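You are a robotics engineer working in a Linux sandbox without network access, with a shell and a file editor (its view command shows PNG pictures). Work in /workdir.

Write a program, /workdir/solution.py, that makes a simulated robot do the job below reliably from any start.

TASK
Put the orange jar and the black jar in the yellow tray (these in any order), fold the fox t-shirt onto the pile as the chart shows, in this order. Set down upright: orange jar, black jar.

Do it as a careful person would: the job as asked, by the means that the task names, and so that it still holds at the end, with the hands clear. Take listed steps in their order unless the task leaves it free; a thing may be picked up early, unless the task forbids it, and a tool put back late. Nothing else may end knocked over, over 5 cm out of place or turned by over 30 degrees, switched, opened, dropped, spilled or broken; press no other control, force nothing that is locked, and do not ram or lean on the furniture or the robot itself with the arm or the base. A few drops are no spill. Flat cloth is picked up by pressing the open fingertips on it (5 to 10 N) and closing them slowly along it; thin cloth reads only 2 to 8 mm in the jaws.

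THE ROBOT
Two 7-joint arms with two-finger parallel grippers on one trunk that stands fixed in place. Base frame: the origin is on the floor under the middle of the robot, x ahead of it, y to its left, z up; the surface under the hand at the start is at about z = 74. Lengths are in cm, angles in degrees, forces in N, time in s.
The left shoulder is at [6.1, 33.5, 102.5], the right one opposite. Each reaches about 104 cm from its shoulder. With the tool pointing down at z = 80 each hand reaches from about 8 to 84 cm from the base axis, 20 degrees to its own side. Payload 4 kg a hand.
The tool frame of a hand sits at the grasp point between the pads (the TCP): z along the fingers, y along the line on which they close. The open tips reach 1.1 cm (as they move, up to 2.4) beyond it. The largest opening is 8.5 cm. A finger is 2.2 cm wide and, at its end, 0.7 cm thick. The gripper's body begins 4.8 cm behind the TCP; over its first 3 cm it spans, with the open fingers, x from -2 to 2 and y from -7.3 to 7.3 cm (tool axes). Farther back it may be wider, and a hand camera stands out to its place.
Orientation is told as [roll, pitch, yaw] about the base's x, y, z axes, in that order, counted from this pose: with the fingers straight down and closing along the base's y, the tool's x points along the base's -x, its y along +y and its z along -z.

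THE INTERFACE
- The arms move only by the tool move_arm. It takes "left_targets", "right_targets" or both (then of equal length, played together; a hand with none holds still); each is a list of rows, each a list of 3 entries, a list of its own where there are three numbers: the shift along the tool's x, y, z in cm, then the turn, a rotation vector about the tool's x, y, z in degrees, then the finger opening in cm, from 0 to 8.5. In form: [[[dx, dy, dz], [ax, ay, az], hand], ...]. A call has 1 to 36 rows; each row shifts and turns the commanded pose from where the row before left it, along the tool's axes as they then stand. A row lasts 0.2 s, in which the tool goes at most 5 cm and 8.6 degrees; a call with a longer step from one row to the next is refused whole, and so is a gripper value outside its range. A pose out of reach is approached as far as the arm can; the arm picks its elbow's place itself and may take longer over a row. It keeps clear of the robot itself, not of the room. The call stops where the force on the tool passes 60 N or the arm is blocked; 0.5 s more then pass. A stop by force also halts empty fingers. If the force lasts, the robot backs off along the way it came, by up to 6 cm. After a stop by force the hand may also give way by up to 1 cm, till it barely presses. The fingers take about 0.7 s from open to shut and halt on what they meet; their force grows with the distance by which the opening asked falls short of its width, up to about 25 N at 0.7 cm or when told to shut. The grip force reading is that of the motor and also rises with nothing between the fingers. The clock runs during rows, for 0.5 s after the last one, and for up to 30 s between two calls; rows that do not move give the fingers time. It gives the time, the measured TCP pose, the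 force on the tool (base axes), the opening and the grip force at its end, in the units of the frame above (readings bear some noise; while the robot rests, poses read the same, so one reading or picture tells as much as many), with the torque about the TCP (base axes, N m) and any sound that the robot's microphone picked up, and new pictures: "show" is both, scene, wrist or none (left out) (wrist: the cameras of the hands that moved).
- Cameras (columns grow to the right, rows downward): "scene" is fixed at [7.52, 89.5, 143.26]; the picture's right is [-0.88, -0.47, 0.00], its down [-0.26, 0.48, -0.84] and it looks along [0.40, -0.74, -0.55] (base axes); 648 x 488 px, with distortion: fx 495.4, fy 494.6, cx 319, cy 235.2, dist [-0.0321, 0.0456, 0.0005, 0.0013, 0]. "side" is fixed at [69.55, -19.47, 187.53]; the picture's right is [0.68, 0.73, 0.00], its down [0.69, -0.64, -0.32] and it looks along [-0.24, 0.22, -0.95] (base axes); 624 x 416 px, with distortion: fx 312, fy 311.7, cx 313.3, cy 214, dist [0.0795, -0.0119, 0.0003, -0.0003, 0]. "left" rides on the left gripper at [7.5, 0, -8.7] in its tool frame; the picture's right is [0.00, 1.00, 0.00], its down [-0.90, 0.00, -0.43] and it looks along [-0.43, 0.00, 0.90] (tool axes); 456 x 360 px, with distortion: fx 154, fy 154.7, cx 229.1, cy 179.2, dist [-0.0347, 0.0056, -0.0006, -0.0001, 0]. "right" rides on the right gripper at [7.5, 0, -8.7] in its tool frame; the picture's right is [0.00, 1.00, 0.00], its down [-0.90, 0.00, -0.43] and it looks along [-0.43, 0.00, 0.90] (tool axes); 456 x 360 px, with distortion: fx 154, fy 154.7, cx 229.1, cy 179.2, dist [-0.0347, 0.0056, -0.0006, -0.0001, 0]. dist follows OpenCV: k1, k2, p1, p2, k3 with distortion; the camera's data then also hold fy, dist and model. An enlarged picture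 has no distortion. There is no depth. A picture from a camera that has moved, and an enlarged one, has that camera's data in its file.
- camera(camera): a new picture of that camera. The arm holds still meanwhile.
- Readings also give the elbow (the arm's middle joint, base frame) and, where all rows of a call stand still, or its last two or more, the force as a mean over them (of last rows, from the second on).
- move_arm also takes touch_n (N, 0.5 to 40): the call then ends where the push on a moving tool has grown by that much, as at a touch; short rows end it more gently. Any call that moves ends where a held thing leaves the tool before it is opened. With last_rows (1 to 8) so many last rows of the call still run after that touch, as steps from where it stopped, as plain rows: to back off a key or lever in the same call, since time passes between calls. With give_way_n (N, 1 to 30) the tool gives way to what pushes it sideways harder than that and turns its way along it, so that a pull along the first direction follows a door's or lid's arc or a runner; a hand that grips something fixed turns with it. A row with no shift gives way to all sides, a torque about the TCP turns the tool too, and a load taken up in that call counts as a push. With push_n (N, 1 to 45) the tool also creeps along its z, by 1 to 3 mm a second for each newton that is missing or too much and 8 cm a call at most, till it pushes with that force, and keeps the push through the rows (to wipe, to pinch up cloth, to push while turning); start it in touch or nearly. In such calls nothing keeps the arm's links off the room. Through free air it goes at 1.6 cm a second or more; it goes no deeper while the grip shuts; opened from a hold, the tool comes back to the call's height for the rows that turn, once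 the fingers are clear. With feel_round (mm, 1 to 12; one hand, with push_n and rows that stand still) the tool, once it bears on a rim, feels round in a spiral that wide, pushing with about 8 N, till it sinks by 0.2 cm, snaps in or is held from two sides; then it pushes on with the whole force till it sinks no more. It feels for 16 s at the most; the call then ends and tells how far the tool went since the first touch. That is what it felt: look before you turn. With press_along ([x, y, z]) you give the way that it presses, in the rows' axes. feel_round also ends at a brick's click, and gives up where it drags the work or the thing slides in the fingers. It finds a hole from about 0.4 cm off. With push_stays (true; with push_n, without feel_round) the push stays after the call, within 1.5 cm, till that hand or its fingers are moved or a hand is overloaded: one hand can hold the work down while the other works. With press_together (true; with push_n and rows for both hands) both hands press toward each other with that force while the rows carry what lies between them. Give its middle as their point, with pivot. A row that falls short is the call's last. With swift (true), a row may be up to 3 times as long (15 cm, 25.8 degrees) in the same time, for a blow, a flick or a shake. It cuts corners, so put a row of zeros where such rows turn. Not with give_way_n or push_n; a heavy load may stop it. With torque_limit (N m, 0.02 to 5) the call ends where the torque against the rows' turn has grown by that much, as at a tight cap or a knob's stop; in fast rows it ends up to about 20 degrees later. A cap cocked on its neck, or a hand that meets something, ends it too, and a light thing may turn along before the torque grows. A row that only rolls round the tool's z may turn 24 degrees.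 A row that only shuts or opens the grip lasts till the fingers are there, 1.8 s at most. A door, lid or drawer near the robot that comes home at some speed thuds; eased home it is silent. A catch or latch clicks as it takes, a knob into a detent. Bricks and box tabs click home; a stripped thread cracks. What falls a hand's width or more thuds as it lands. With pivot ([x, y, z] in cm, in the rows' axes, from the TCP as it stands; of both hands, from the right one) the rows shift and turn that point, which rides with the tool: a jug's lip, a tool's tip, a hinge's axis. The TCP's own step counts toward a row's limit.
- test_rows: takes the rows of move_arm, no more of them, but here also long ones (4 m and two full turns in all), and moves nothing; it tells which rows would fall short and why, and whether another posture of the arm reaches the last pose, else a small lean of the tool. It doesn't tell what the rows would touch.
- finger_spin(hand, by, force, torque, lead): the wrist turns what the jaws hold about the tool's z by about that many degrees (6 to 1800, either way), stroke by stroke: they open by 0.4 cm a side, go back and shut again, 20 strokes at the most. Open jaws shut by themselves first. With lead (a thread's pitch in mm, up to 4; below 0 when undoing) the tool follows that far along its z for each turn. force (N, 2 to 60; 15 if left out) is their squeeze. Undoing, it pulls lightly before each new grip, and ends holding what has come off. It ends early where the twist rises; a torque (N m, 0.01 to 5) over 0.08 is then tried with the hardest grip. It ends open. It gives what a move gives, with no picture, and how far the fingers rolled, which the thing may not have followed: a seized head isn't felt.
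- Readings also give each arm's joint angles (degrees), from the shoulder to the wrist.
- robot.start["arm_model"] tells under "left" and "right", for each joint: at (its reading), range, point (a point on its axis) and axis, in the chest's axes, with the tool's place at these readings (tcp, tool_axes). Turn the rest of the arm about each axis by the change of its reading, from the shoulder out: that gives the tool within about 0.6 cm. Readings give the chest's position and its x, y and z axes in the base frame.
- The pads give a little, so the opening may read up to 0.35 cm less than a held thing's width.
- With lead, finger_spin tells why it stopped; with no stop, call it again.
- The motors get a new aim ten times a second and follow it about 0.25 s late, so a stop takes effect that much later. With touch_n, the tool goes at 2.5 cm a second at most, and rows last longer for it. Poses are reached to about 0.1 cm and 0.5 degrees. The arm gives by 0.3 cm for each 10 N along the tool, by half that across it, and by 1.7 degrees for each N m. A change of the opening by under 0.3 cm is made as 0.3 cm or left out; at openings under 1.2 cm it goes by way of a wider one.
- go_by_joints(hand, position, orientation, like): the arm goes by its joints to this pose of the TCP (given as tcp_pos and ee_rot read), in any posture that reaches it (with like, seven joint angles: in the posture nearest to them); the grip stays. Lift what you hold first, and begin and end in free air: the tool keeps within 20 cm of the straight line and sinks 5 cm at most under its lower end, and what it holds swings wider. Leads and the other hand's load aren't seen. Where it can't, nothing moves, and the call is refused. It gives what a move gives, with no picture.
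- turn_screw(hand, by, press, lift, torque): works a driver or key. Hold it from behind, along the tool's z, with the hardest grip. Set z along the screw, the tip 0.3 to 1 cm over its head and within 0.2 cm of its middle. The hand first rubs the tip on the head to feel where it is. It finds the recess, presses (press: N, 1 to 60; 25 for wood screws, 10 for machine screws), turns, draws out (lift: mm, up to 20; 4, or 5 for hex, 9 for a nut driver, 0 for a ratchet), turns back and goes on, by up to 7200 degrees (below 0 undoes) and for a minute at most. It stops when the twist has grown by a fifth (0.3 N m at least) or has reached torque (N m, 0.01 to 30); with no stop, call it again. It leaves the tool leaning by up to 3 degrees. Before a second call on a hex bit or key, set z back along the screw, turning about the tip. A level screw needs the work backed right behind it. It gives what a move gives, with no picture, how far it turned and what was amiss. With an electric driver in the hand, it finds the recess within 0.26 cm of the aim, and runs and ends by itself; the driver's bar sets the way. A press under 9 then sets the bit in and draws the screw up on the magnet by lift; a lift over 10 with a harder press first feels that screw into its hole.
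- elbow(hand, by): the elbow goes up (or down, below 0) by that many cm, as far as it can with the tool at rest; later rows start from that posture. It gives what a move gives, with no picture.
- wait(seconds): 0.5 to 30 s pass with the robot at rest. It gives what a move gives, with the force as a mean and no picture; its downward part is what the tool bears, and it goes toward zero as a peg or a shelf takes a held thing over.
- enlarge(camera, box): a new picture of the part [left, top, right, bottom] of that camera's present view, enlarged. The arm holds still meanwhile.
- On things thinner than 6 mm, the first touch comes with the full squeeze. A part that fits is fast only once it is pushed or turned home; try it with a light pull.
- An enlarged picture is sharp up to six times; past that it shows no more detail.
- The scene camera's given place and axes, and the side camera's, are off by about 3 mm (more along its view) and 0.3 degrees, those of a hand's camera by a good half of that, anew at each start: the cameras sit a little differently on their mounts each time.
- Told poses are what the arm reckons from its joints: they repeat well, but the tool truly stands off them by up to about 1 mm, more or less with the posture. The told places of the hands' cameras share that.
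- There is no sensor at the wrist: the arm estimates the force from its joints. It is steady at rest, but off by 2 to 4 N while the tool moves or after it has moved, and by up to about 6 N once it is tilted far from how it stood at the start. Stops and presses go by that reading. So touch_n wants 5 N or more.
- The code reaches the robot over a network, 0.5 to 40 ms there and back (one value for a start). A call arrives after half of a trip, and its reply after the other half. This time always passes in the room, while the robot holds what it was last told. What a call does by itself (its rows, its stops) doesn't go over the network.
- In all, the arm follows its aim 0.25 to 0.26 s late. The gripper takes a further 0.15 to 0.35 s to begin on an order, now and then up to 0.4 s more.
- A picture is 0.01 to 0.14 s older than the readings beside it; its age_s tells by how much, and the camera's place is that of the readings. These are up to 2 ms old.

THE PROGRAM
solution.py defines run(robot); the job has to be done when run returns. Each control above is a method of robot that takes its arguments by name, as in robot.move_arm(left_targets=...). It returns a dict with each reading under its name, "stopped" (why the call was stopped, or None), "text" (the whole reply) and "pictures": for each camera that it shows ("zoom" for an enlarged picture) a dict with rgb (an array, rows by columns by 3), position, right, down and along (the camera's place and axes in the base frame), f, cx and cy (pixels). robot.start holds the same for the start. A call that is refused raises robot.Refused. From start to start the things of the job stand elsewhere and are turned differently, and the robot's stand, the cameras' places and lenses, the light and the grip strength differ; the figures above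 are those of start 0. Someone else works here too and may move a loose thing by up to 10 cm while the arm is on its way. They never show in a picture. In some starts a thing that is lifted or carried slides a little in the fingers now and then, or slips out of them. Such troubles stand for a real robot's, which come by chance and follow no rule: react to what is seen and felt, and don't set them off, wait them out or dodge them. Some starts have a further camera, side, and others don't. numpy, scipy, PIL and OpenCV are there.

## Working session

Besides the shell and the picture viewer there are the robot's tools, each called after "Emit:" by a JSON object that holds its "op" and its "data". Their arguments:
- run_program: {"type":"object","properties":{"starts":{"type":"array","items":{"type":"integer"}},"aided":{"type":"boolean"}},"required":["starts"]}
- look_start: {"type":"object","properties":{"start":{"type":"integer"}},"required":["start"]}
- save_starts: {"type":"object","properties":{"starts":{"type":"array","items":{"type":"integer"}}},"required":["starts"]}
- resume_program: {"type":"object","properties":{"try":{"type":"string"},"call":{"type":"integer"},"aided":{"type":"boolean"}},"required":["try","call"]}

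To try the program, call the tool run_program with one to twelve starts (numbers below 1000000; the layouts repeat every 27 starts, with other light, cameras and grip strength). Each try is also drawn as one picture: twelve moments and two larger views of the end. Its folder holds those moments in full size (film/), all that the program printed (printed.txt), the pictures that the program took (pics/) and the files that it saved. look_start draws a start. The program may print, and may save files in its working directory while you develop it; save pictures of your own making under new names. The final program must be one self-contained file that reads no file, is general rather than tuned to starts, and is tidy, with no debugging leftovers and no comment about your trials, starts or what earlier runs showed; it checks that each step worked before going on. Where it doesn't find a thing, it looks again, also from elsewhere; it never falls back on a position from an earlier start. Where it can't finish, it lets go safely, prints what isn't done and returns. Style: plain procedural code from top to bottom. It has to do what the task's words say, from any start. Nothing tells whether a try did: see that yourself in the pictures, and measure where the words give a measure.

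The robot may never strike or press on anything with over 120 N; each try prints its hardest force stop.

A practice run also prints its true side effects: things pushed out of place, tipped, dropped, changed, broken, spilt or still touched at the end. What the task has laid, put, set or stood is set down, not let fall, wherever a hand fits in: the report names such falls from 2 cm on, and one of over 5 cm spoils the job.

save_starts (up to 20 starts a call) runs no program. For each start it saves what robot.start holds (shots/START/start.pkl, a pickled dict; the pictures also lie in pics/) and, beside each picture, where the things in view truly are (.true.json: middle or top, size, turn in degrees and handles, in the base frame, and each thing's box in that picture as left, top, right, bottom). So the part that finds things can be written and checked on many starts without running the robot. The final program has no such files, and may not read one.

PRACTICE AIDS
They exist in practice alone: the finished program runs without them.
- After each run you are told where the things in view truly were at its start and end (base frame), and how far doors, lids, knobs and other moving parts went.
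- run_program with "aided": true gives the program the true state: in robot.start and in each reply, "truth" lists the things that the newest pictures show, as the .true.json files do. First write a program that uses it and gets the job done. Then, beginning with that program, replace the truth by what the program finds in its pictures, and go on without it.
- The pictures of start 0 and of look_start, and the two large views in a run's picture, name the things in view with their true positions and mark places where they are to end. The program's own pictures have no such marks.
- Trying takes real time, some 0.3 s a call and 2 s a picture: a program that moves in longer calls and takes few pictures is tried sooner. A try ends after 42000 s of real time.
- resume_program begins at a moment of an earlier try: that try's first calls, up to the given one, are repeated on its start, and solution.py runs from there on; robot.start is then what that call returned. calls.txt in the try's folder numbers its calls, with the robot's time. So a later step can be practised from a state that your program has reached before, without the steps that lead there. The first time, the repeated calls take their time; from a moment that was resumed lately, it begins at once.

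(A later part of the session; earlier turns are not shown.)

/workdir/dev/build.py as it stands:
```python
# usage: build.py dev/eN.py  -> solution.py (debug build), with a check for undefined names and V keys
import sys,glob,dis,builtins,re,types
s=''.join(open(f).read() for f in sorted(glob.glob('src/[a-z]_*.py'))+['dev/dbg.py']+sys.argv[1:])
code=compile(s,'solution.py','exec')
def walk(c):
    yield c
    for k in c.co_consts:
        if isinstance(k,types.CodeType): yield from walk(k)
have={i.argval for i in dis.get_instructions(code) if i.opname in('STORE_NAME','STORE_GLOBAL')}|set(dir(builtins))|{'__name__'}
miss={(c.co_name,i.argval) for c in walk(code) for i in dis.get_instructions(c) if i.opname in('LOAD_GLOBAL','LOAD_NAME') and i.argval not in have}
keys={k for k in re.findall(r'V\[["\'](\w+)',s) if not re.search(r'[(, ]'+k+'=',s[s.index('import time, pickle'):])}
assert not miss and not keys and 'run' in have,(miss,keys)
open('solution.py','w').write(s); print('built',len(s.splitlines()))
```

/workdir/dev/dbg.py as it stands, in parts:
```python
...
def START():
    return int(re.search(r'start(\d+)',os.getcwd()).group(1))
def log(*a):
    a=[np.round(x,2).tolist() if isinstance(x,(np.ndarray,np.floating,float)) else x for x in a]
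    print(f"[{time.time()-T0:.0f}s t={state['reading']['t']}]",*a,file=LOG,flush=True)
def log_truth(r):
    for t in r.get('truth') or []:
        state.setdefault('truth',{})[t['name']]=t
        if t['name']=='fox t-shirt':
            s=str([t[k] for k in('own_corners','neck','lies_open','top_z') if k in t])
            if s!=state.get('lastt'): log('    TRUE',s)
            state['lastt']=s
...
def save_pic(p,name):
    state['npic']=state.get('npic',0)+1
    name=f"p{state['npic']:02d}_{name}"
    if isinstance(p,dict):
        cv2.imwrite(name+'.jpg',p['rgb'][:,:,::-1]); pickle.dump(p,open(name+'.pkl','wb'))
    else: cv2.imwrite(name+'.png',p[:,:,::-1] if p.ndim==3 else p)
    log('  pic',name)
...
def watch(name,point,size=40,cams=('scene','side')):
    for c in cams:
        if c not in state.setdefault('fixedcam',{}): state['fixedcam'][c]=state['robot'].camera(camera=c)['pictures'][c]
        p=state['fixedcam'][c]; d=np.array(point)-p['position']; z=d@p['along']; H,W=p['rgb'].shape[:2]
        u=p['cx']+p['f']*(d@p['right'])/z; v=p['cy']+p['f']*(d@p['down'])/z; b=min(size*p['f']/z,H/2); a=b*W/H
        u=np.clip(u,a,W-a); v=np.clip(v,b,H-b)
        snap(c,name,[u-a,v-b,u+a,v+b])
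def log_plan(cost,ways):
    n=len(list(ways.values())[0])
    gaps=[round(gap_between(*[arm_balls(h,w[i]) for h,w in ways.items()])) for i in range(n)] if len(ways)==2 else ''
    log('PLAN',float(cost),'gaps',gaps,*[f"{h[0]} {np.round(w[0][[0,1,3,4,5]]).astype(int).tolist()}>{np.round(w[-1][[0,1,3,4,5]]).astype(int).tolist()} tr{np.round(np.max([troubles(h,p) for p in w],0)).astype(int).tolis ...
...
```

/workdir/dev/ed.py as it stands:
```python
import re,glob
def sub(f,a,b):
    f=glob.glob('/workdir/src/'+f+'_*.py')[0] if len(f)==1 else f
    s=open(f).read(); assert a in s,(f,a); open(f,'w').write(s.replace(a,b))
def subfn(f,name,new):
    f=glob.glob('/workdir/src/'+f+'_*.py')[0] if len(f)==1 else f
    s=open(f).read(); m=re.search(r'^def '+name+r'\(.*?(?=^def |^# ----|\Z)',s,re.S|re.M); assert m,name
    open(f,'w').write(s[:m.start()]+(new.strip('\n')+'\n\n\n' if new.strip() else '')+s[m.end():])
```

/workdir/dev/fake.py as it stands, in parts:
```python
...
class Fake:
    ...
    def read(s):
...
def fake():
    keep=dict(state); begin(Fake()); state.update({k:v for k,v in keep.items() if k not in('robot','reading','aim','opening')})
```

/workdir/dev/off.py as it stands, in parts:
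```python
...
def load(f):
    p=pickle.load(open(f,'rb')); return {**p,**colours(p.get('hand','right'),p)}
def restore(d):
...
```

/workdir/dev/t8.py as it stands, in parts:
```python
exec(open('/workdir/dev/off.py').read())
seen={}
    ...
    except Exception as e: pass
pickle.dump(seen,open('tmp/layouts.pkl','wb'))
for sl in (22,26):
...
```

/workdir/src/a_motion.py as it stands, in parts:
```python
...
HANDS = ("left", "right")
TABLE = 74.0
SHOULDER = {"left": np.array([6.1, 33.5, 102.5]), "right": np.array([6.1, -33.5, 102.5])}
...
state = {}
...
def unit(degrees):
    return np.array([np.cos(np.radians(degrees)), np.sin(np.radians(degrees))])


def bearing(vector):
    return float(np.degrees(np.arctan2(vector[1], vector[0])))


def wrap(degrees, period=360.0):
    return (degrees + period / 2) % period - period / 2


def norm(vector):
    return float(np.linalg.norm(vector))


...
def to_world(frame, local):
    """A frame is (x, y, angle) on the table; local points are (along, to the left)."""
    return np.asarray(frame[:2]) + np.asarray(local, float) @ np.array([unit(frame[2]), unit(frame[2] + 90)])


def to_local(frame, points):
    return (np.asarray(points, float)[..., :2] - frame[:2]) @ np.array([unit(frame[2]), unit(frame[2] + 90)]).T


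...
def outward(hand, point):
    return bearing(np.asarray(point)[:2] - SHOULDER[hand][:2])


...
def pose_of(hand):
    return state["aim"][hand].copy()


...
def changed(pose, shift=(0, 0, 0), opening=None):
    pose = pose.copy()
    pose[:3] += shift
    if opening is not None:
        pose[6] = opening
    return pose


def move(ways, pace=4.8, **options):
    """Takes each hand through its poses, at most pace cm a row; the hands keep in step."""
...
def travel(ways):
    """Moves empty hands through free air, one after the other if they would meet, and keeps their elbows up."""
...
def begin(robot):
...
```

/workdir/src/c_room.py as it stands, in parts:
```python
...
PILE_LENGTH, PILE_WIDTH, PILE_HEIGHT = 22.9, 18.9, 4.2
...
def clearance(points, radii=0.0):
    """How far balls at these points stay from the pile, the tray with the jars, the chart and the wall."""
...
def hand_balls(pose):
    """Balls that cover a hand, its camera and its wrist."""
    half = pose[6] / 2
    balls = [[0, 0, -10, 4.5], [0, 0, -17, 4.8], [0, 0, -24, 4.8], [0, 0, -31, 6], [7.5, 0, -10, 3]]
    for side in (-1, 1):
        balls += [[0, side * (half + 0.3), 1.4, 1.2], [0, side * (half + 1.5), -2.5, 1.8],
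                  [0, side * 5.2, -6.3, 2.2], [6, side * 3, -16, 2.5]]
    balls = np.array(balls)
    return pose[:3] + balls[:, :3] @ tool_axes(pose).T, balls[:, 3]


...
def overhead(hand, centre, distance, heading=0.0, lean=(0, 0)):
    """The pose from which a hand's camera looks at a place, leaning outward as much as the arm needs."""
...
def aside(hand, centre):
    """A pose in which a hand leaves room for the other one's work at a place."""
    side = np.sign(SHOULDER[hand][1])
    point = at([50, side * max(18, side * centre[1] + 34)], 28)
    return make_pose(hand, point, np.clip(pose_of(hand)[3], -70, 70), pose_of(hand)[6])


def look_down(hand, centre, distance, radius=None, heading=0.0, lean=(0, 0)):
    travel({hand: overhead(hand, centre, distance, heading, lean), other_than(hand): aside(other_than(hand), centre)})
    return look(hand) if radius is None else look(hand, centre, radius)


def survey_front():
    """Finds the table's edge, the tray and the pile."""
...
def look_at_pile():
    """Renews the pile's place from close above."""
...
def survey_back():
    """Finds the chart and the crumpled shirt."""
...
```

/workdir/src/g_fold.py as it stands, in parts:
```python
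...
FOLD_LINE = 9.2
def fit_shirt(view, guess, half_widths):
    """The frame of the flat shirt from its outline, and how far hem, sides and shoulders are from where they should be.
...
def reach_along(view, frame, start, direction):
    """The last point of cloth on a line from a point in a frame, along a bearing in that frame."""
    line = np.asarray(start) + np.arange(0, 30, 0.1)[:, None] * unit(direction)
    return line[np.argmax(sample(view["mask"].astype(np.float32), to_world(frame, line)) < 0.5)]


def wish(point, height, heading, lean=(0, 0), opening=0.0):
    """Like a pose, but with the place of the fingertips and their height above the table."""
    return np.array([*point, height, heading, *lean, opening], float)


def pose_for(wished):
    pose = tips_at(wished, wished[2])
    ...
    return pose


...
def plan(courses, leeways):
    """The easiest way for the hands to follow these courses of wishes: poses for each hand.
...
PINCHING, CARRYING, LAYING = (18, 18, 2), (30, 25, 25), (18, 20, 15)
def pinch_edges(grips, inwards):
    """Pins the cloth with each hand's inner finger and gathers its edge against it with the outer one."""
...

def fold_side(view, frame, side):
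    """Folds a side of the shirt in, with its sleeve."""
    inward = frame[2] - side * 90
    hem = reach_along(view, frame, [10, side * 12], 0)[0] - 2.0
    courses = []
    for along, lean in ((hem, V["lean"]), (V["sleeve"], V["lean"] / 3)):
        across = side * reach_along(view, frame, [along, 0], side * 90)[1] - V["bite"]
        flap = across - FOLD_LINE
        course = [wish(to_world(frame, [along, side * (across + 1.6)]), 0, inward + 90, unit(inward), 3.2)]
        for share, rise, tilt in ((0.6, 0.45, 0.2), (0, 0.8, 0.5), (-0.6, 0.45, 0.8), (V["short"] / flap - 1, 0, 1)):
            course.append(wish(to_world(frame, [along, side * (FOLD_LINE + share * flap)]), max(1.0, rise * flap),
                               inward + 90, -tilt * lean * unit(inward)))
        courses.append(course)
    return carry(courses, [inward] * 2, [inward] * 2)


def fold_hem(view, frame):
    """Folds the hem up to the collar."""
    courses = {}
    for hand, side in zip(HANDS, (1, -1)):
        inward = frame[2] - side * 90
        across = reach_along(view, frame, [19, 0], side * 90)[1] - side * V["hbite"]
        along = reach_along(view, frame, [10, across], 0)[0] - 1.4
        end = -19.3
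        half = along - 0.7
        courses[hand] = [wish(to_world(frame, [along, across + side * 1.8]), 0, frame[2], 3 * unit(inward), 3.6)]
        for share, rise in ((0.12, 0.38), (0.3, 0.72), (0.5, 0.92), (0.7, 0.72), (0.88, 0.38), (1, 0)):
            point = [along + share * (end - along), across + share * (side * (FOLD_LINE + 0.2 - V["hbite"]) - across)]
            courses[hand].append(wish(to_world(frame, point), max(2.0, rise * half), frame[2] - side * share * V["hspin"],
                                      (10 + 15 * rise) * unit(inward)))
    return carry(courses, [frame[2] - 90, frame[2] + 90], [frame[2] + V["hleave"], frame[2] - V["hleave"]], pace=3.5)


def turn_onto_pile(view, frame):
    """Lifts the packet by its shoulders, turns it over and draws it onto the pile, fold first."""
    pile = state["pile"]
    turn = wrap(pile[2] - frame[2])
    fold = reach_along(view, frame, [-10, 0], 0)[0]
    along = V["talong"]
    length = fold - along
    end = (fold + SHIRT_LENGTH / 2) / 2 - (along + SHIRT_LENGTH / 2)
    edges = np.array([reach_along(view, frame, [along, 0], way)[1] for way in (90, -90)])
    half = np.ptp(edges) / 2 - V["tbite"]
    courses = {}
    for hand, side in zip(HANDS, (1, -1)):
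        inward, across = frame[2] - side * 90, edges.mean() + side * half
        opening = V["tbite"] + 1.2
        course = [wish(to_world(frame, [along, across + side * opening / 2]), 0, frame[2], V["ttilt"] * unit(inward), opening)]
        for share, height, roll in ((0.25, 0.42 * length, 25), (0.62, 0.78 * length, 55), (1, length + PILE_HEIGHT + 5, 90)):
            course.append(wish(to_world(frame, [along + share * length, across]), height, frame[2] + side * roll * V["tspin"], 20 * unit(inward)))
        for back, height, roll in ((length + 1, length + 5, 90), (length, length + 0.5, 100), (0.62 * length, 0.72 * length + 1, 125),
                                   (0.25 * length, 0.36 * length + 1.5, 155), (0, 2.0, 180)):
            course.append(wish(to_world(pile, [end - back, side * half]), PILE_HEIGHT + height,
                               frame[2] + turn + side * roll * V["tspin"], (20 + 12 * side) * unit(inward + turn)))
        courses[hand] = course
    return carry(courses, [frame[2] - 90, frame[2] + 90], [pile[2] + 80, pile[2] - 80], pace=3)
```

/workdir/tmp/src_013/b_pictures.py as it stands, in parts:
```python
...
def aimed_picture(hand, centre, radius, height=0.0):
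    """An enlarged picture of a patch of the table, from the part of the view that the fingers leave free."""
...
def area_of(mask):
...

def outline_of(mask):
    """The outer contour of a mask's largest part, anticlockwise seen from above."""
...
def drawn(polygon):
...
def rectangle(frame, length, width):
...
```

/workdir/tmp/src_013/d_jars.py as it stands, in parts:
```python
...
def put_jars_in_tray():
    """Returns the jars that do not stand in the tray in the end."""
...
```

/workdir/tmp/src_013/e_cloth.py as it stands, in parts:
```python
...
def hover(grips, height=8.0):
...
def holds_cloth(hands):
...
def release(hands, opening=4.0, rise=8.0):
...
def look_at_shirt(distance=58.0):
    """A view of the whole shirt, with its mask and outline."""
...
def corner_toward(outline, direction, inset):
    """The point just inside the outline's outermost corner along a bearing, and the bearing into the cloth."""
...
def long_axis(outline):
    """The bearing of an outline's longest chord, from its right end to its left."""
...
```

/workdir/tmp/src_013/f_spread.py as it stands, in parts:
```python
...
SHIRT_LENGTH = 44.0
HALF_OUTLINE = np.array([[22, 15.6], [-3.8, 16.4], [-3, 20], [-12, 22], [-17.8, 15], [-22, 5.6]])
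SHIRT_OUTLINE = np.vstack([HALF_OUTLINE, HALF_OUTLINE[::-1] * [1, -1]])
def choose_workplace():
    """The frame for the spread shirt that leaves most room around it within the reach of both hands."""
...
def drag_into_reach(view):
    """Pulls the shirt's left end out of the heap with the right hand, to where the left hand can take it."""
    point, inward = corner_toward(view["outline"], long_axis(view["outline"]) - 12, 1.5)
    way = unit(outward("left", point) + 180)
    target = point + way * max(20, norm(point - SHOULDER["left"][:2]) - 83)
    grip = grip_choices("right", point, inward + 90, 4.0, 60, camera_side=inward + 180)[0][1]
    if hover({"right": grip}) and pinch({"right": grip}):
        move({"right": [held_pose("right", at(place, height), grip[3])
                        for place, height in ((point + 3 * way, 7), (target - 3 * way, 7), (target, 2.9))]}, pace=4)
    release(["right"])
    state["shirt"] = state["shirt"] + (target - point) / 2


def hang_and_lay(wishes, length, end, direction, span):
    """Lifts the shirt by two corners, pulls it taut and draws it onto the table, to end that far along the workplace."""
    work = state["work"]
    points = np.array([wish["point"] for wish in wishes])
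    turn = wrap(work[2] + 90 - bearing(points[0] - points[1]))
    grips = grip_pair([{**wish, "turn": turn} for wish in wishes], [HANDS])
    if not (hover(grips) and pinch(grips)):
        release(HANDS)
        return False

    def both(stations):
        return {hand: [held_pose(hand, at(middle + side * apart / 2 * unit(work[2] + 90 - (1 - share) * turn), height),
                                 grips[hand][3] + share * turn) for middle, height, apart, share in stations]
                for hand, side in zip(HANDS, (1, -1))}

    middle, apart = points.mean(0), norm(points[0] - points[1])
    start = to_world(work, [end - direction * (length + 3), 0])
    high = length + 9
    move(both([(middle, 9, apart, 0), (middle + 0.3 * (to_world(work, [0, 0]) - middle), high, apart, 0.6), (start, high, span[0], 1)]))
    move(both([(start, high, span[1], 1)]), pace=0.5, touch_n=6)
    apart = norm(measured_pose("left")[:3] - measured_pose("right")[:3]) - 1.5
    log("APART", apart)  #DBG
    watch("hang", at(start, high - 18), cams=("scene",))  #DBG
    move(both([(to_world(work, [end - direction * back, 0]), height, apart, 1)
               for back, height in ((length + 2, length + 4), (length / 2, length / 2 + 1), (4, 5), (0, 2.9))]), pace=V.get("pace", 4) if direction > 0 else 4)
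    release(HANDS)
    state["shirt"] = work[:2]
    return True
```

```bash
cd /workdir && cp -r src tmp/src_016 && cat > tmp/ed1.py <<'E'
exec(open('/workdir/dev/ed.py').read())
sub('c',"[0, 0, -31, 6], [7.5, 0, -10, 3]]","[0, 0, -31, 6], [7.5, 0, -10, 3], [-5, 0, -10.5, 2.8]]")
sub('f',"[-3, 20], [-12, 22],","[-3, 20], [-11.5, 25.5],")
sub('f',', pace=V.get("pace", 4) if direction > 0 else 4)',', pace=4)')
subfn('g','carry','''
def carry(courses, inwards, leaving, slide, pace=2.5):
    """Pinches edges of the shirt, takes them along their courses and lets them slide out as the hands move on."""
    count = len(next(iter(courses.values())) if isinstance(courses, dict) else courses[0])
    ways = plan(courses, [PINCHING] + [CARRYING] * (count - 2) + [LAYING])
    grips = {hand: way[0] for hand, way in ways.items()}
    if not (hover(grips) and pinch_edges(grips, inwards)):
        release(grips)
        return False
    watch("pinched", np.mean([way[0][:3] for way in ways.values()], 0), 15, cams=("scene",))  #DBG
    if count > 7: move({hand: way[1:5] for hand, way in ways.items()}, pace=pace); ways = {hand: way[4:] for hand, way in ways.items()}; watch("mid", np.mean([way[0][:3] for way in ways.values()], 0) - [0, 0, 8], 20, cams=("scene",))  #DBG
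    done = move({hand: way[1:] for hand, way in ways.items()}, pace=pace) and holds_cloth(ways)
    watch("laid", np.mean([way[-1][:3] for way in ways.values()], 0), 15, cams=("scene",))  #DBG
    move({hand: [changed(pose_of(hand), [*(far * unit(way)), up], V["let"])
                 for far, up in ((0, 0), (slide, 0), (slide + 1, 1.5), (slide + 1, 8))]
          for hand, way in zip(ways, leaving)}, pace=[1, 1.2, 2, 4])
    return done
''')
subfn('g','fold_side','''
def fold_side(view, frame, side):
    """Folds a side of the shirt in, with its sleeve."""
    inward = frame[2] - side * 90
    hem = reach_along(view, frame, [10, side * 12], 0)[0] - V["hemgrip"]
    outline = to_local(frame, view["outline"])
    sleeve = np.clip(outline[np.argmax(side * outline[:, 1] - 0.2 * np.abs(outline[:, 0] + 11)), 0], -12.5, -9)
    courses = []
    for along, line, lean in ((hem, V["hline"], V["lean"]), (sleeve, V["sline"], V["lean"] / 3)):
        across = np.mean([side * reach_along(view, frame, [along + step, 0], side * 90)[1] for step in (-1, 0, 1)]) - V["bite"]
        flap = across - line
        course = [wish(to_world(frame, [along, side * (across + 1.7)]), 0, inward + 90, unit(inward), 3.4)]
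        for share, rise, tilt in ((0.6, 0.45, 0.2), (0, 0.8, 0.5), (-0.6, 0.5, 0.8), (V["short"] / flap - 1, 0, 1)):
            course.append(wish(to_world(frame, [along, side * (line + share * flap)]), max(V["low"] + (0.5 if flap > 10 else 0), rise * flap),
                               inward + 90, -tilt * lean * unit(inward)))
        courses.append(course)
    return carry(courses, [inward] * 2, [inward] * 2, V["bite"] + 1)


def corner_grip(view, frame, side, end, angle, bite):
    """Where the inner finger pins a corner of the folded shirt, closing at an angle to the shirt's length, and the opening.

    The end is the place along the frame to which all layers reach.
    """
    sign = np.sign(end)
    along = end - sign * np.interp(angle, [0, 45, 90], [bite, 0.7 * bite + 0.6, 1.5])
    edge = side * reach_along(view, frame, [along, 0], side * 90)[1]
    across = min(edge, FOLD_LINE + 0.6) - np.interp(angle, [0, 45, 90], [1.8, 0.7 * bite + 0.6, bite])
    out = bearing([sign * unit(angle)[0], side * unit(angle)[1]])
    pin = np.array([along, side * across])
    beyond = max(norm(reach_along(view, frame, pin + step * unit(out + 90), out) - pin - step * unit(out + 90)) for step in (-1, 0, 1))
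    return pin, out, float(np.clip(beyond + 0.9, 3.2, 6.5))
''')
subfn('g','fold_hem','''
def fold_hem(view, frame):
    """Folds the hem up to the collar."""
    courses, inwards, leaving = {}, [], []
    for hand, side in zip(HANDS, (1, -1)):
        hem = reach_along(view, frame, [10, side * 6], 0)[0]
        pin, out, opening = corner_grip(view, frame, side, hem, V["hphi"], V["hbite"])
        end = np.array([V["hend"] + hem - pin[0], pin[1] + side * V["hwide"] * unit(V["hphi"])[1]])
        across = unit(frame[2] - side * 90)
        heading = frame[2] + out + 90
        courses[hand] = [wish(to_world(frame, pin + opening / 2 * unit(out)), 0, heading,
                              14 * (across @ unit(heading)) * unit(heading) - 4 * unit(frame[2] + out), opening)]
        for share, rise in ((0.12, 0.38), (0.3, 0.72), (0.5, 0.92), (0.7, 0.76), (0.88, 0.42), (1, 0)):
            courses[hand].append(wish(to_world(frame, pin + share * (end - pin)), max(V["hlow"], rise * (pin[0] - end[0]) / 2),
                                      heading - side * share * 1.9 * V["hphi"],
                                      (14 + 12 * rise * unit(V["hphi"])[1]) * across + share * V["hlean"] * unit(V["hphi"])[0] * unit(frame[2])))
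        inwards.append(frame[2] + out + 180)
        leaving.append(frame[2] + 180 - out)
    return carry(courses, inwards, leaving, V["hbite"] + 1, pace=3.5)
''')
subfn('g','turn_onto_pile','''
def turn_onto_pile(view, frame):
    """Lifts the packet by its shoulders, turns it over and draws it onto the pile, fold first."""
    pile = state["pile"]
    turn = wrap(pile[2] - frame[2])
    fold = reach_along(view, frame, [-10, 0], 0)[0]
    corners = [corner_grip(view, frame, side, V["hend"], angle, V["tbite"]) for side, angle in zip((1, -1), V["tphi"])]
    middle = (corners[0][0][1] + corners[1][0][1]) / 2 if V["tphi"][0] == V["tphi"][1] else 0
    courses, inwards, leaving = {}, [], []
    for hand, side, angle, (pin, out, opening) in zip(HANDS, (1, -1), V["tphi"], corners):
        length = fold - pin[0]
        end = np.array([(fold - SHIRT_LENGTH / 2) / 2 - pin[0] - V["tback"], pin[1] - middle + side * V["twide"] * unit(angle)[1]])
        across = frame[2] - side * 90
        heading = frame[2] + out + 90
        course = [wish(to_world(frame, pin + opening / 2 * unit(out)), 0, heading,
                       14 * (unit(across) @ unit(heading)) * unit(heading) - V["ttilt"] * unit(frame[2] + out), opening)]
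        for share, height, roll in ((0.25, 0.42 * length, 0.28), (0.62, 0.78 * length, 0.6), (1, length + PILE_HEIGHT + 5, 1)):
            course.append(wish(to_world(frame, pin + [share * length, 0]), height, heading + side * roll * angle, 18 * unit(across)))
        for back, height, roll in ((length + 1, length + 5, 1), (length, length + 0.5, 1.1), (0.62 * length, 0.72 * length + 1, 1.4),
                                   (0.25 * length, 0.4 * length + 1.5, 1.7), (0, V["tlow"], 2)):
            course.append(wish(to_world(pile, end - [back, 0]), PILE_HEIGHT + height, heading + turn + side * roll * angle,
                               (18 + 8 * side) * unit(across + turn)))
        courses[hand] = course
        inwards.append(frame[2] + out + 180)
        leaving.append(pile[2] + 180 - out)
    return carry(courses, inwards, leaving, V["tbite"] + 1.5, pace=3)
''')
E
python3 tmp/ed1.py
cat >> dev/dbg.py <<'E'
def stereo(name,c,height=2,radius=16):
    for dx in (-5,5):
        travel({'right':overhead('right',np.array(c[:2])+[dx,0],32+height,90),'left':aside('left',c)})
        p=aimed_picture('right',c,radius,height); p['hand']='right'; save_pic(p,'st_'+name)
E
cat > dev/e10.py <<'E'
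def pat(frame,spots,level):
    for sp in spots:
        pose=pose_for(wish(to_world(frame,sp),level,frame[2],(0,0),V['patw'])); pose[3]=outward('right',pose)+wrap(pose[3]-outward('right',pose))
        travel({'right':changed(pose,(0,0,7))}); move({'right':[pose,pose,changed(pose,(0,0,7))]},pace=[1.8,1,3.6])
def run(robot):
    begin(robot); log_truth(robot.start); k=START()//27%12
    V.update(press=0.2,pin=1,let=[1.3,2.2][k%2],short=0.7,low=0.8,hemgrip=[2,4.5][k//2%2],hline=7.8,sline=8.3,lean=25,bite=2.1,
             hphi=[0,45,0,90][k%4],hbite=2.2,hend=-20.2,hwide=0.3,hlow=1.6,hlean=20,
             tphi=[(0,0),(0,0),(45,45),(0,0),(90,0),(45,45),(0,0),(90,90),(45,45),(90,0),(90,90),(0,0)][k],ttilt=8,tback=0.8,twide=0.5,tlow=1.6,patw=5)
    V.update(tbite=3.2 if V['tphi'][0]==90 else 2.6); log(V)
    try:
        survey_front(); look_at_pile(); survey_back(); put_jars_in_tray()
        state['work']=choose_workplace(); log('WORK',state['work']); w=state['work'][2]
        drag_into_reach(look_at_shirt(46))
        v=look_at_shirt(); ax=long_axis(v['outline']); up=k not in (3,7,11)
        cs=[corner_toward(v['outline'],a,1.7) for a in (ax,ax+183)]
        if not hang_and_lay([dict(point=p,closing=i+90,opening=3.8,leeway=60,camera_side=i+180) for p,i in cs],30,14 if up else -11,1 if up else -1,(39,46)): return
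        v=look_at_shirt()
        cs=[corner_toward(v['outline'],w+a,2.6) for a in ((142,-150) if up else (38,-30))]
        if not hang_and_lay([dict(point=p,closing=w+90,opening=3) for p,i in cs],41,20,1,(24,31)): return
        v=look_at_shirt(); f,m=fit_shirt(v,state['work'],(None,None)); log('FIT',f,np.abs(m).max(1).astype(float))
        if np.abs(m).mean()>1.2: return
        for side,hw in ((1,(9,None)),(-1,(9,9))):
            ok=fold_side(v,f,side) or fold_side(look_at_shirt(),f,side); log('OK',ok)
            v=look_at_shirt(); f,m=fit_shirt(v,f,hw); log('FIT',f,m.mean(1).astype(float))
        log('OK',fold_hem(v,f) or fold_hem(look_at_shirt(),f))
        v=look_at_shirt()
        if area_of(v['mask'])>620: return
        stereo('packet',state['shirt'])
        log('OK',turn_onto_pile(v,f))
        look_down('right',state['pile'],44,20,90)
        stereo('pile',state['pile'],7)
        if k%2:
            pat(state['pile'],[(-8,-4),(-8,4),(0,0)],PILE_HEIGHT+1.0); stereo('patted',state['pile'],7)
    except Exception as e:
        import traceback; log(traceback.format_exc()); print('EXC',e)
E
python3 dev/build.py dev/e10.py
cat > dev/t6.py <<'E'
exec(open('/workdir/dev/off.py').read()); exec(open('dev/fake.py').read())
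s=open('dev/dbg.py').read(); exec(s[s.index('def log_plan'):])
V=dict(press=0.2,pin=1,let=2,short=0.7,low=0.8,hemgrip=2,hline=7.8,sline=8.3,lean=25,bite=2.1,hphi=0,hbite=2.2,hend=-20.2,hwide=0.3,hlow=1.6,hlean=20,ttilt=8,tback=0.8,twide=0.5,tlow=1.6,tbite=2.6)
seen=pickle.load(open('tmp/layouts.pkl','rb'))
for k,hp,tp in eval(sys.argv[1]):
    restore(seen[k]); state['verbose']=1; f=state['work']=choose_workplace(); fake(); print(k,hp,tp); V.update(hphi=hp,tphi=tp)
    v={'mask':drawn(to_world(f,SHIRT_OUTLINE))}; v['outline']=outline_of(v['mask'])
    if len(sys.argv)>2: fold_side(v,f,1), fold_side(v,f,-1)
    v['mask']&=drawn(rectangle(f,44,18.2)); fold_hem(v,f)
    v['mask']&=drawn(rectangle([*to_world(f,[-11,0]),f[2]],22,18.8)); turn_onto_pile(v,f)
E
python3 dev/t6.py "[(2,0,(0,0))]" 1;  python3 dev/t6.py "[(0,45,(0,0)),(12,0,(45,45)),(6,90,(0,0)),(20,0,(90,0)),(5,45,(45,45)),(24,0,(0,0)),(26,90,(90,90)),(7,0,(45,45)),(19,45,(90,0)),(14,90,(0,0))]"
```

```text
built 1333
2 0 (0, 0)
PLAN 2.11 gaps [9, 10, 9, 6, 6] r [67,20,3,25,1]>[67,6,-1,4,25] tr[0,0,0,0] l [36,30,-2,0,-1]>[35,0,-2,0,8] tr[0,0,0,0]
PLAN 9.08 gaps [13, 11, 6, 6, 6] l [67,-11,-183,8,1]>[67,3,-164,6,-22] tr[0,0,0,0] r [34,-18,-39,19,-15]>[36,11,-5,3,-1] tr[1,0,0,0]
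  turns -7.56 [('left', 'right')]
PLAN 2.98 gaps [6, 6, 6, 6, 6, 6, 6] l [69,13,88,-5,-20]>[30,14,90,-8,-21] tr[0,0,0,0] r [69,-4,88,-3,20]>[28,-2,94,16,11] tr[0,0,0,0]
  turns 2.71 [('left', 'right')]
PLAN 7.86 gaps [5, 6, 6, 6, 6, 6, 6, 6, 6] l [27,14,-52,-2,-4]>[49,-26,-89,-1,-27] tr[0,0,0,0] r [26,-2,-77,8,15]>[49,-42,-90,0,13] tr[0,0,0,0]
0 45 (0, 0)
PLAN 2.05 gaps [7, 6, 6, 6, 6, 6, 6] l [67,5,-35,12,-15]>[28,4,-134,3,-17] tr[0,0,0,0] r [68,-13,45,4,10]>[29,-12,135,-7,18] tr[0,0,0,0]
PLAN 9.66 gaps [5, 6, 6, 6, 6, 6, 6, 6, 6] l [26,4,72,9,-10]>[47,-39,80,-6,-42] tr[0,0,0,0] r [26,-11,50,-1,5]>[44,-55,76,1,-4] tr[0,0,0,0]
  turns 4.8 [['left'], ['right']]
12 0 (45, 45)
PLAN 2.55 gaps [6, 6, 6, 6, 6, 6, 6] l [74,18,89,-4,-13]>[35,18,88,1,-17] tr[0,0,0,0] r [74,1,82,-1,28]>[34,2,89,20,21] tr[0,0,0,0]
PLAN 0.88 gaps [6, 6, 6, 6, 6, 6, 6, 6, 7] l [34,20,-136,-2,-13]>[55,-27,-69,-9,-26] tr[0,0,0,0] r [33,2,134,-1,13]>[49,-42,21,6,11] tr[0,0,0,0]
6 90 (0, 0)
PLAN 3.13 gaps [5, 7, 7, 6, 7, 7, 6] l [74,24,4,-7,-5]>[34,25,-154,-1,-9] tr[0,0,0,0] r [72,6,9,12,6]>[33,9,169,1,22] tr[0,0,0,0]
PLAN 4.45 gaps [9, 9, 7, 6, 6, 6, 6, 6, 6] l [33,26,75,1,-37]>[48,-15,93,4,-37] tr[0,0,0,0] r [32,9,88,9,14]>[49,-31,94,-3,1] tr[0,0,0,0]
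20 0 (90, 0)
PLAN 3.43 gaps [6, 6, 6, 6, 6, 6, 6] l [69,-3,90,-4,-18]>[29,-3,84,16,-20] tr[0,0,0,0] r [69,-19,-84,-3,11]>[29,-19,-90,-5,3] tr[0,0,0,0]
PLAN 11.49 gaps [5, 6, 6, 6, 8, 7, 7, 6, 6] l [30,-2,-166,-31,-16]>[49,-54,-26,21,-53] tr[0,0,0,0] r [27,-18,-94,6,-12]>[45,-69,-116,-4,-14] tr[0,0,1,0]
  turns 3.4 [['left'], ['right']]
5 45 (45, 45)
PLAN 1.36 gaps [6, 6, 6, 6, 6, 6, 6] l [68,18,-44,6,-12]>[29,17,-132,-8,-15] tr[0,0,0,0] r [68,1,44,6,12]>[29,2,132,12,18] tr[0,0,0,0]
PLAN 2.13 gaps [10, 7, 6, 6, 6, 6, 6, 6, 6] l [28,19,-139,-12,-22]>[50,-33,-59,-5,-31] tr[0,0,0,0] r [28,1,-45,-1,13]>[46,-48,-153,-3,-4] tr[0,0,0,0]
24 0 (0, 0)
PLAN 5.45 gaps [6, 6, 6, 6, 6, 6, 6] l [64,-1,81,-7,-17]>[25,6,78,-10,-25] tr[0,0,0,0] r [62,-17,-90,-1,10]>[23,-10,-93,-1,1] tr[0,0,0,0]
PLAN 15.43 gaps [6, 7, 6, 6, 5, 6, 6, 6, 6] l [24,6,44,-18,-37]>[39,-31,90,2,-31] tr[0,0,1,0] r [20,-10,80,7,-5]>[46,-46,114,-5,8] tr[0,0,0,0]
26 90 (90, 90)
PLAN 2.74 gaps [6, 7, 8, 6, 7, 7, 6] l [67,-4,-13,14,-8]>[28,-4,-172,2,-20] tr[0,0,0,0] r [68,-21,-9,-3,5]>[29,-20,160,-10,12] tr[0,0,0,0]
PLAN 5.22 gaps [6, 6, 6, 6, 6, 6, 7, 9, 9] l [28,-4,-186,8,-9]>[45,-55,-11,25,-50] tr[0,0,0,0] r [29,-21,-7,-10,9]>[45,-72,-184,-5,1] tr[0,0,0,0]
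7 0 (45, 45)
PLAN 11.49 gaps [7, 6, 6, 6, 6, 6, 8] l [69,21,104,0,-35]>[30,26,80,-8,-27] tr[1,0,0,0] r [66,5,116,7,-3]>[27,10,85,23,11] tr[1,0,0,0]
PLAN 4.71 gaps [7, 6, 6, 6, 6, 6, 6, 6, 8] l [29,27,-139,-11,-19]>[43,-36,-22,16,-29] tr[0,0,0,0] r [26,9,127,1,13]>[49,-50,69,-9,6] tr[0,0,0,0]
19 45 (90, 0)
PLAN 0.86 gaps [6, 6, 6, 6, 6, 6, 6] l [73,1,-43,6,-12]>[34,0,-130,11,-20] tr[0,0,0,0] r [73,-17,44,6,12]>[34,-16,133,1,18] tr[0,0,0,0]
PLAN 6.35 gaps [6, 7, 6, 6, 6, 6, 6, 6, 6] l [34,1,-167,-16,-12]>[50,-42,-11,20,-40] tr[0,0,0,0] r [32,-15,-90,8,0]>[50,-57,-104,-13,-12] tr[0,0,0,0]
14 90 (0, 0)
PLAN 3.44 gaps [6, 7, 8, 6, 7, 7, 6] l [72,31,7,-8,-5]>[33,29,-148,-4,-7] tr[0,0,0,0] r [71,13,11,15,7]>[32,14,172,1,22] tr[0,0,0,0]
PLAN 3.0 gaps [6, 6, 6, 6, 6, 6, 6, 6, 6] l [31,31,-102,3,-38]>[48,-7,-75,11,-34] tr[0,0,0,0] r [31,14,90,8,14]>[53,-24,106,-6,14] tr[0,0,0,0]
```

```bash
cd /workdir && cat > tmp/ed2.py <<'E'
exec(open('/workdir/dev/ed.py').read())
sub('f','''HALF_OUTLINE = np.array([[22, 15.6], [-3.8, 16.4], [-3, 20], [-11.5, 25.5], [-17.8, 15], [-22, 5.6]])
SHIRT_OUTLINE = np.vstack([HALF_OUTLINE, HALF_OUTLINE[::-1] * [1, -1]])
''','''FLAT_HALF = np.array([[22, 15.6], [-3.8, 16.4], [-3, 20], [-11.5, 25.5], [-17.8, 15], [-22, 5.6]])
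SHAKEN_HALF = np.array([[17, 25], [5, 25], [4, 17], [-17, 16]])
''')
subfn('f','choose_workplace','''
def choose_place(half_outline, leeway):
    """The frame for an outline that leaves most room around it, with its far corners in reach of both hands."""
    outline = np.vstack([half_outline, half_outline[::-1] * [1, -1]])
    rim = np.linspace(outline, np.roll(outline, -1, 0), 4, endpoint=False).reshape(-1, 2)

    def cost(frame):
        points = to_world(frame, np.vstack([rim, rim / 2]) + [0, 1])
        room = clearance(np.column_stack([points, np.full(len(points), TABLE + 2)]))
        reach = max(norm(corner - SHOULDER[hand][:2]) for corner in to_world(frame, outline[[0, -1]]) for hand in HANDS)
        return (np.sum(np.maximum(0, 9 - room) ** 3) / 30 + 4 * max(0, state["edge"] + 3 - points[:, 0].min()) ** 2
                + max(0, reach - 84) ** 2 / leeway ** 2 * 4 + (frame[2] / leeway) ** 2 + abs(frame[1]) / 20 + (frame[0] - 52) ** 2 / 100)

    between = (state["tray"][1] + state["pile"][1]) / 2
    guesses = [[state["edge"] + 25, between, angle] for angle in (-20, 0, 20)]
    return min((optimize.minimize(cost, guess, method="BFGS", tol=0.05) for guess in guesses), key=lambda best: best.fun).x
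''')
sub('f','def hang_and_lay(wishes, length, end, direction, span):','def hang_and_lay(wishes, work, length, end, direction, span):')
sub('f','''    work = state["work"]
''','')
sub('f','middle + 0.3 * (to_world(work, [0, 0]) - middle)','middle + 0.6 * (state["shirt"] - middle)')
f='/workdir/dev/e10.py'
sub(f,"state['work']=choose_workplace(); log('WORK',state['work']); w=state['work'][2]","state['work']=choose_place(FLAT_HALF,6); first=choose_place(SHAKEN_HALF,15); log('WORK',state['work'],first); w=state['work'][2]")
sub(f,"for p,i in cs],30,","for p,i in cs],first if up else state['work'],30,")
sub(f,"for p,i in cs],41,","for p,i in cs],state['work'],41,")
sub(f,"        cs=[corner_toward(v['outline'],w+a,2.6)","        if up: w=first[2]\n        cs=[corner_toward(v['outline'],w+a,2.6)")
sub('/workdir/dev/t6.py',"choose_workplace()","choose_place(FLAT_HALF,6); SHIRT_OUTLINE=np.vstack([FLAT_HALF,FLAT_HALF[::-1]*[1,-1]])")
E
python3 tmp/ed2.py; python3 dev/build.py dev/e10.py
cat > dev/t8.py <<'E'
exec(open('/workdir/dev/off.py').read())
seen=pickle.load(open('tmp/layouts.pkl','rb'))
for k in sorted(seen):
    restore(seen[k]); out=[]
    for H,l in ((FLAT_HALF,6),(SHAKEN_HALF,15)):
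        w=choose_place(H,l); p=to_world(w,np.vstack([H,H*[1,-1]])); room=clearance(np.column_stack([p,np.full(len(p),76)])); n=len(H)
        out+=[np.round(w).astype(int),room[:n].min().round(),room[n:].min().round()]
    print(k,'edge',round(state['edge']),*out)
E
python3 dev/t8.py; python3 -c "
print([27*(48+k)+l for k,l in enumerate([2,6,12,14,20,5,24,26,7,19,0,10])])"
```

```text
built 1333
0 edge 23 [46 -5  0] 3.0 5.0 [46  0  3] 13.0 10.0
1 edge 22 [47 11  0] 8.0 3.0 [47  0 -3] 11.0 11.0
2 edge 22 [47  4 -2] 6.0 3.0 [57  0 -5] 5.0 4.0
3 edge 23 [47  0  4] 4.0 1.0 [54 -6 -2] 4.0 6.0
4 edge 22 [ 46 -24   0] 5.0 4.0 [ 45 -34  10] 4.0 3.0
5 edge 23 [47  9  0] 9.0 4.0 [47  0 -1] 9.0 6.0
6 edge 28 [52 15 -3] 8.0 4.0 [58  9 -1] 7.0 8.0
7 edge 22 [46 14 -9] 6.0 3.0 [44  1 -5] 11.0 7.0
8 edge 27 [52 23  0] 6.0 3.0 [59 16  5] 7.0 5.0
9 edge 23 [ 48 -16   2] 8.0 8.0 [ 47 -19 -22] 8.0 12.0
10 edge 23 [47 15 -4] 11.0 3.0 [ 49  12 -18] 6.0 6.0
11 edge 27 [51  5  0] 5.0 3.0 [61  1 -3] 5.0 6.0
12 edge 28 [53  9 -1] 6.0 2.0 [ 59   5 -15] 6.0 5.0
13 edge 23 [46  9  0] 3.0 8.0 [46  2  8] 10.0 6.0
14 edge 27 [51 21  0] 5.0 3.0 [60 17 -6] 6.0 7.0
17 edge 28 [53  3 -2] 10.0 6.0 [ 58   7 -12] 7.0 7.0
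18 edge 27 [52  3  0] 6.0 4.0 [ 56   2 -17] 6.0 6.0
19 edge 28 [52 -9  0] 3.0 5.0 [49 -8 -3] 8.0 6.0
20 edge 23 [ 47 -12   0] 9.0 5.0 [ 47 -21  -6] 8.0 6.0
24 edge 18 [41 -6 -9] 5.0 4.0 [40 -7 20] 0.0 2.0
26 edge 23 [ 47 -13   0] 5.0 8.0 [ 44 -22  -5] 9.0 7.0
[1298, 1329, 1362, 1391, 1424, 1436, 1482, 1511, 1519, 1558, 1566, 1603]
```

```bash
cd /workdir && ls runs | tail -3 && python3 - <<'E'
exec(open('/workdir/dev/ed.py').read())
sub('f','guesses = [[state["edge"] + 25, between, angle] for angle in (-20, 0, 20)]','guesses = [[state["edge"] + ahead, between, angle] for ahead, angle in ((25, -25), (25, 0), (25, 20), (34, -12))]')
E
python3 dev/t8.py | grep -E "^(24|4|3|2) "; python3 dev/build.py dev/e10.py
```

```text
016_start1266
016_start1295
016_start972
2 edge 22 [47  4 -2] 6.0 3.0 [57  0 -5] 5.0 4.0
3 edge 23 [47  0  4] 4.0 1.0 [54 -6 -2] 4.0 6.0
4 edge 22 [ 46 -24   0] 5.0 4.0 [ 45 -34  10] 4.0 3.0
24 edge 18 [41 -6 -9] 5.0 4.0 [40 -7 20] 0.0 2.0
built 1333
```

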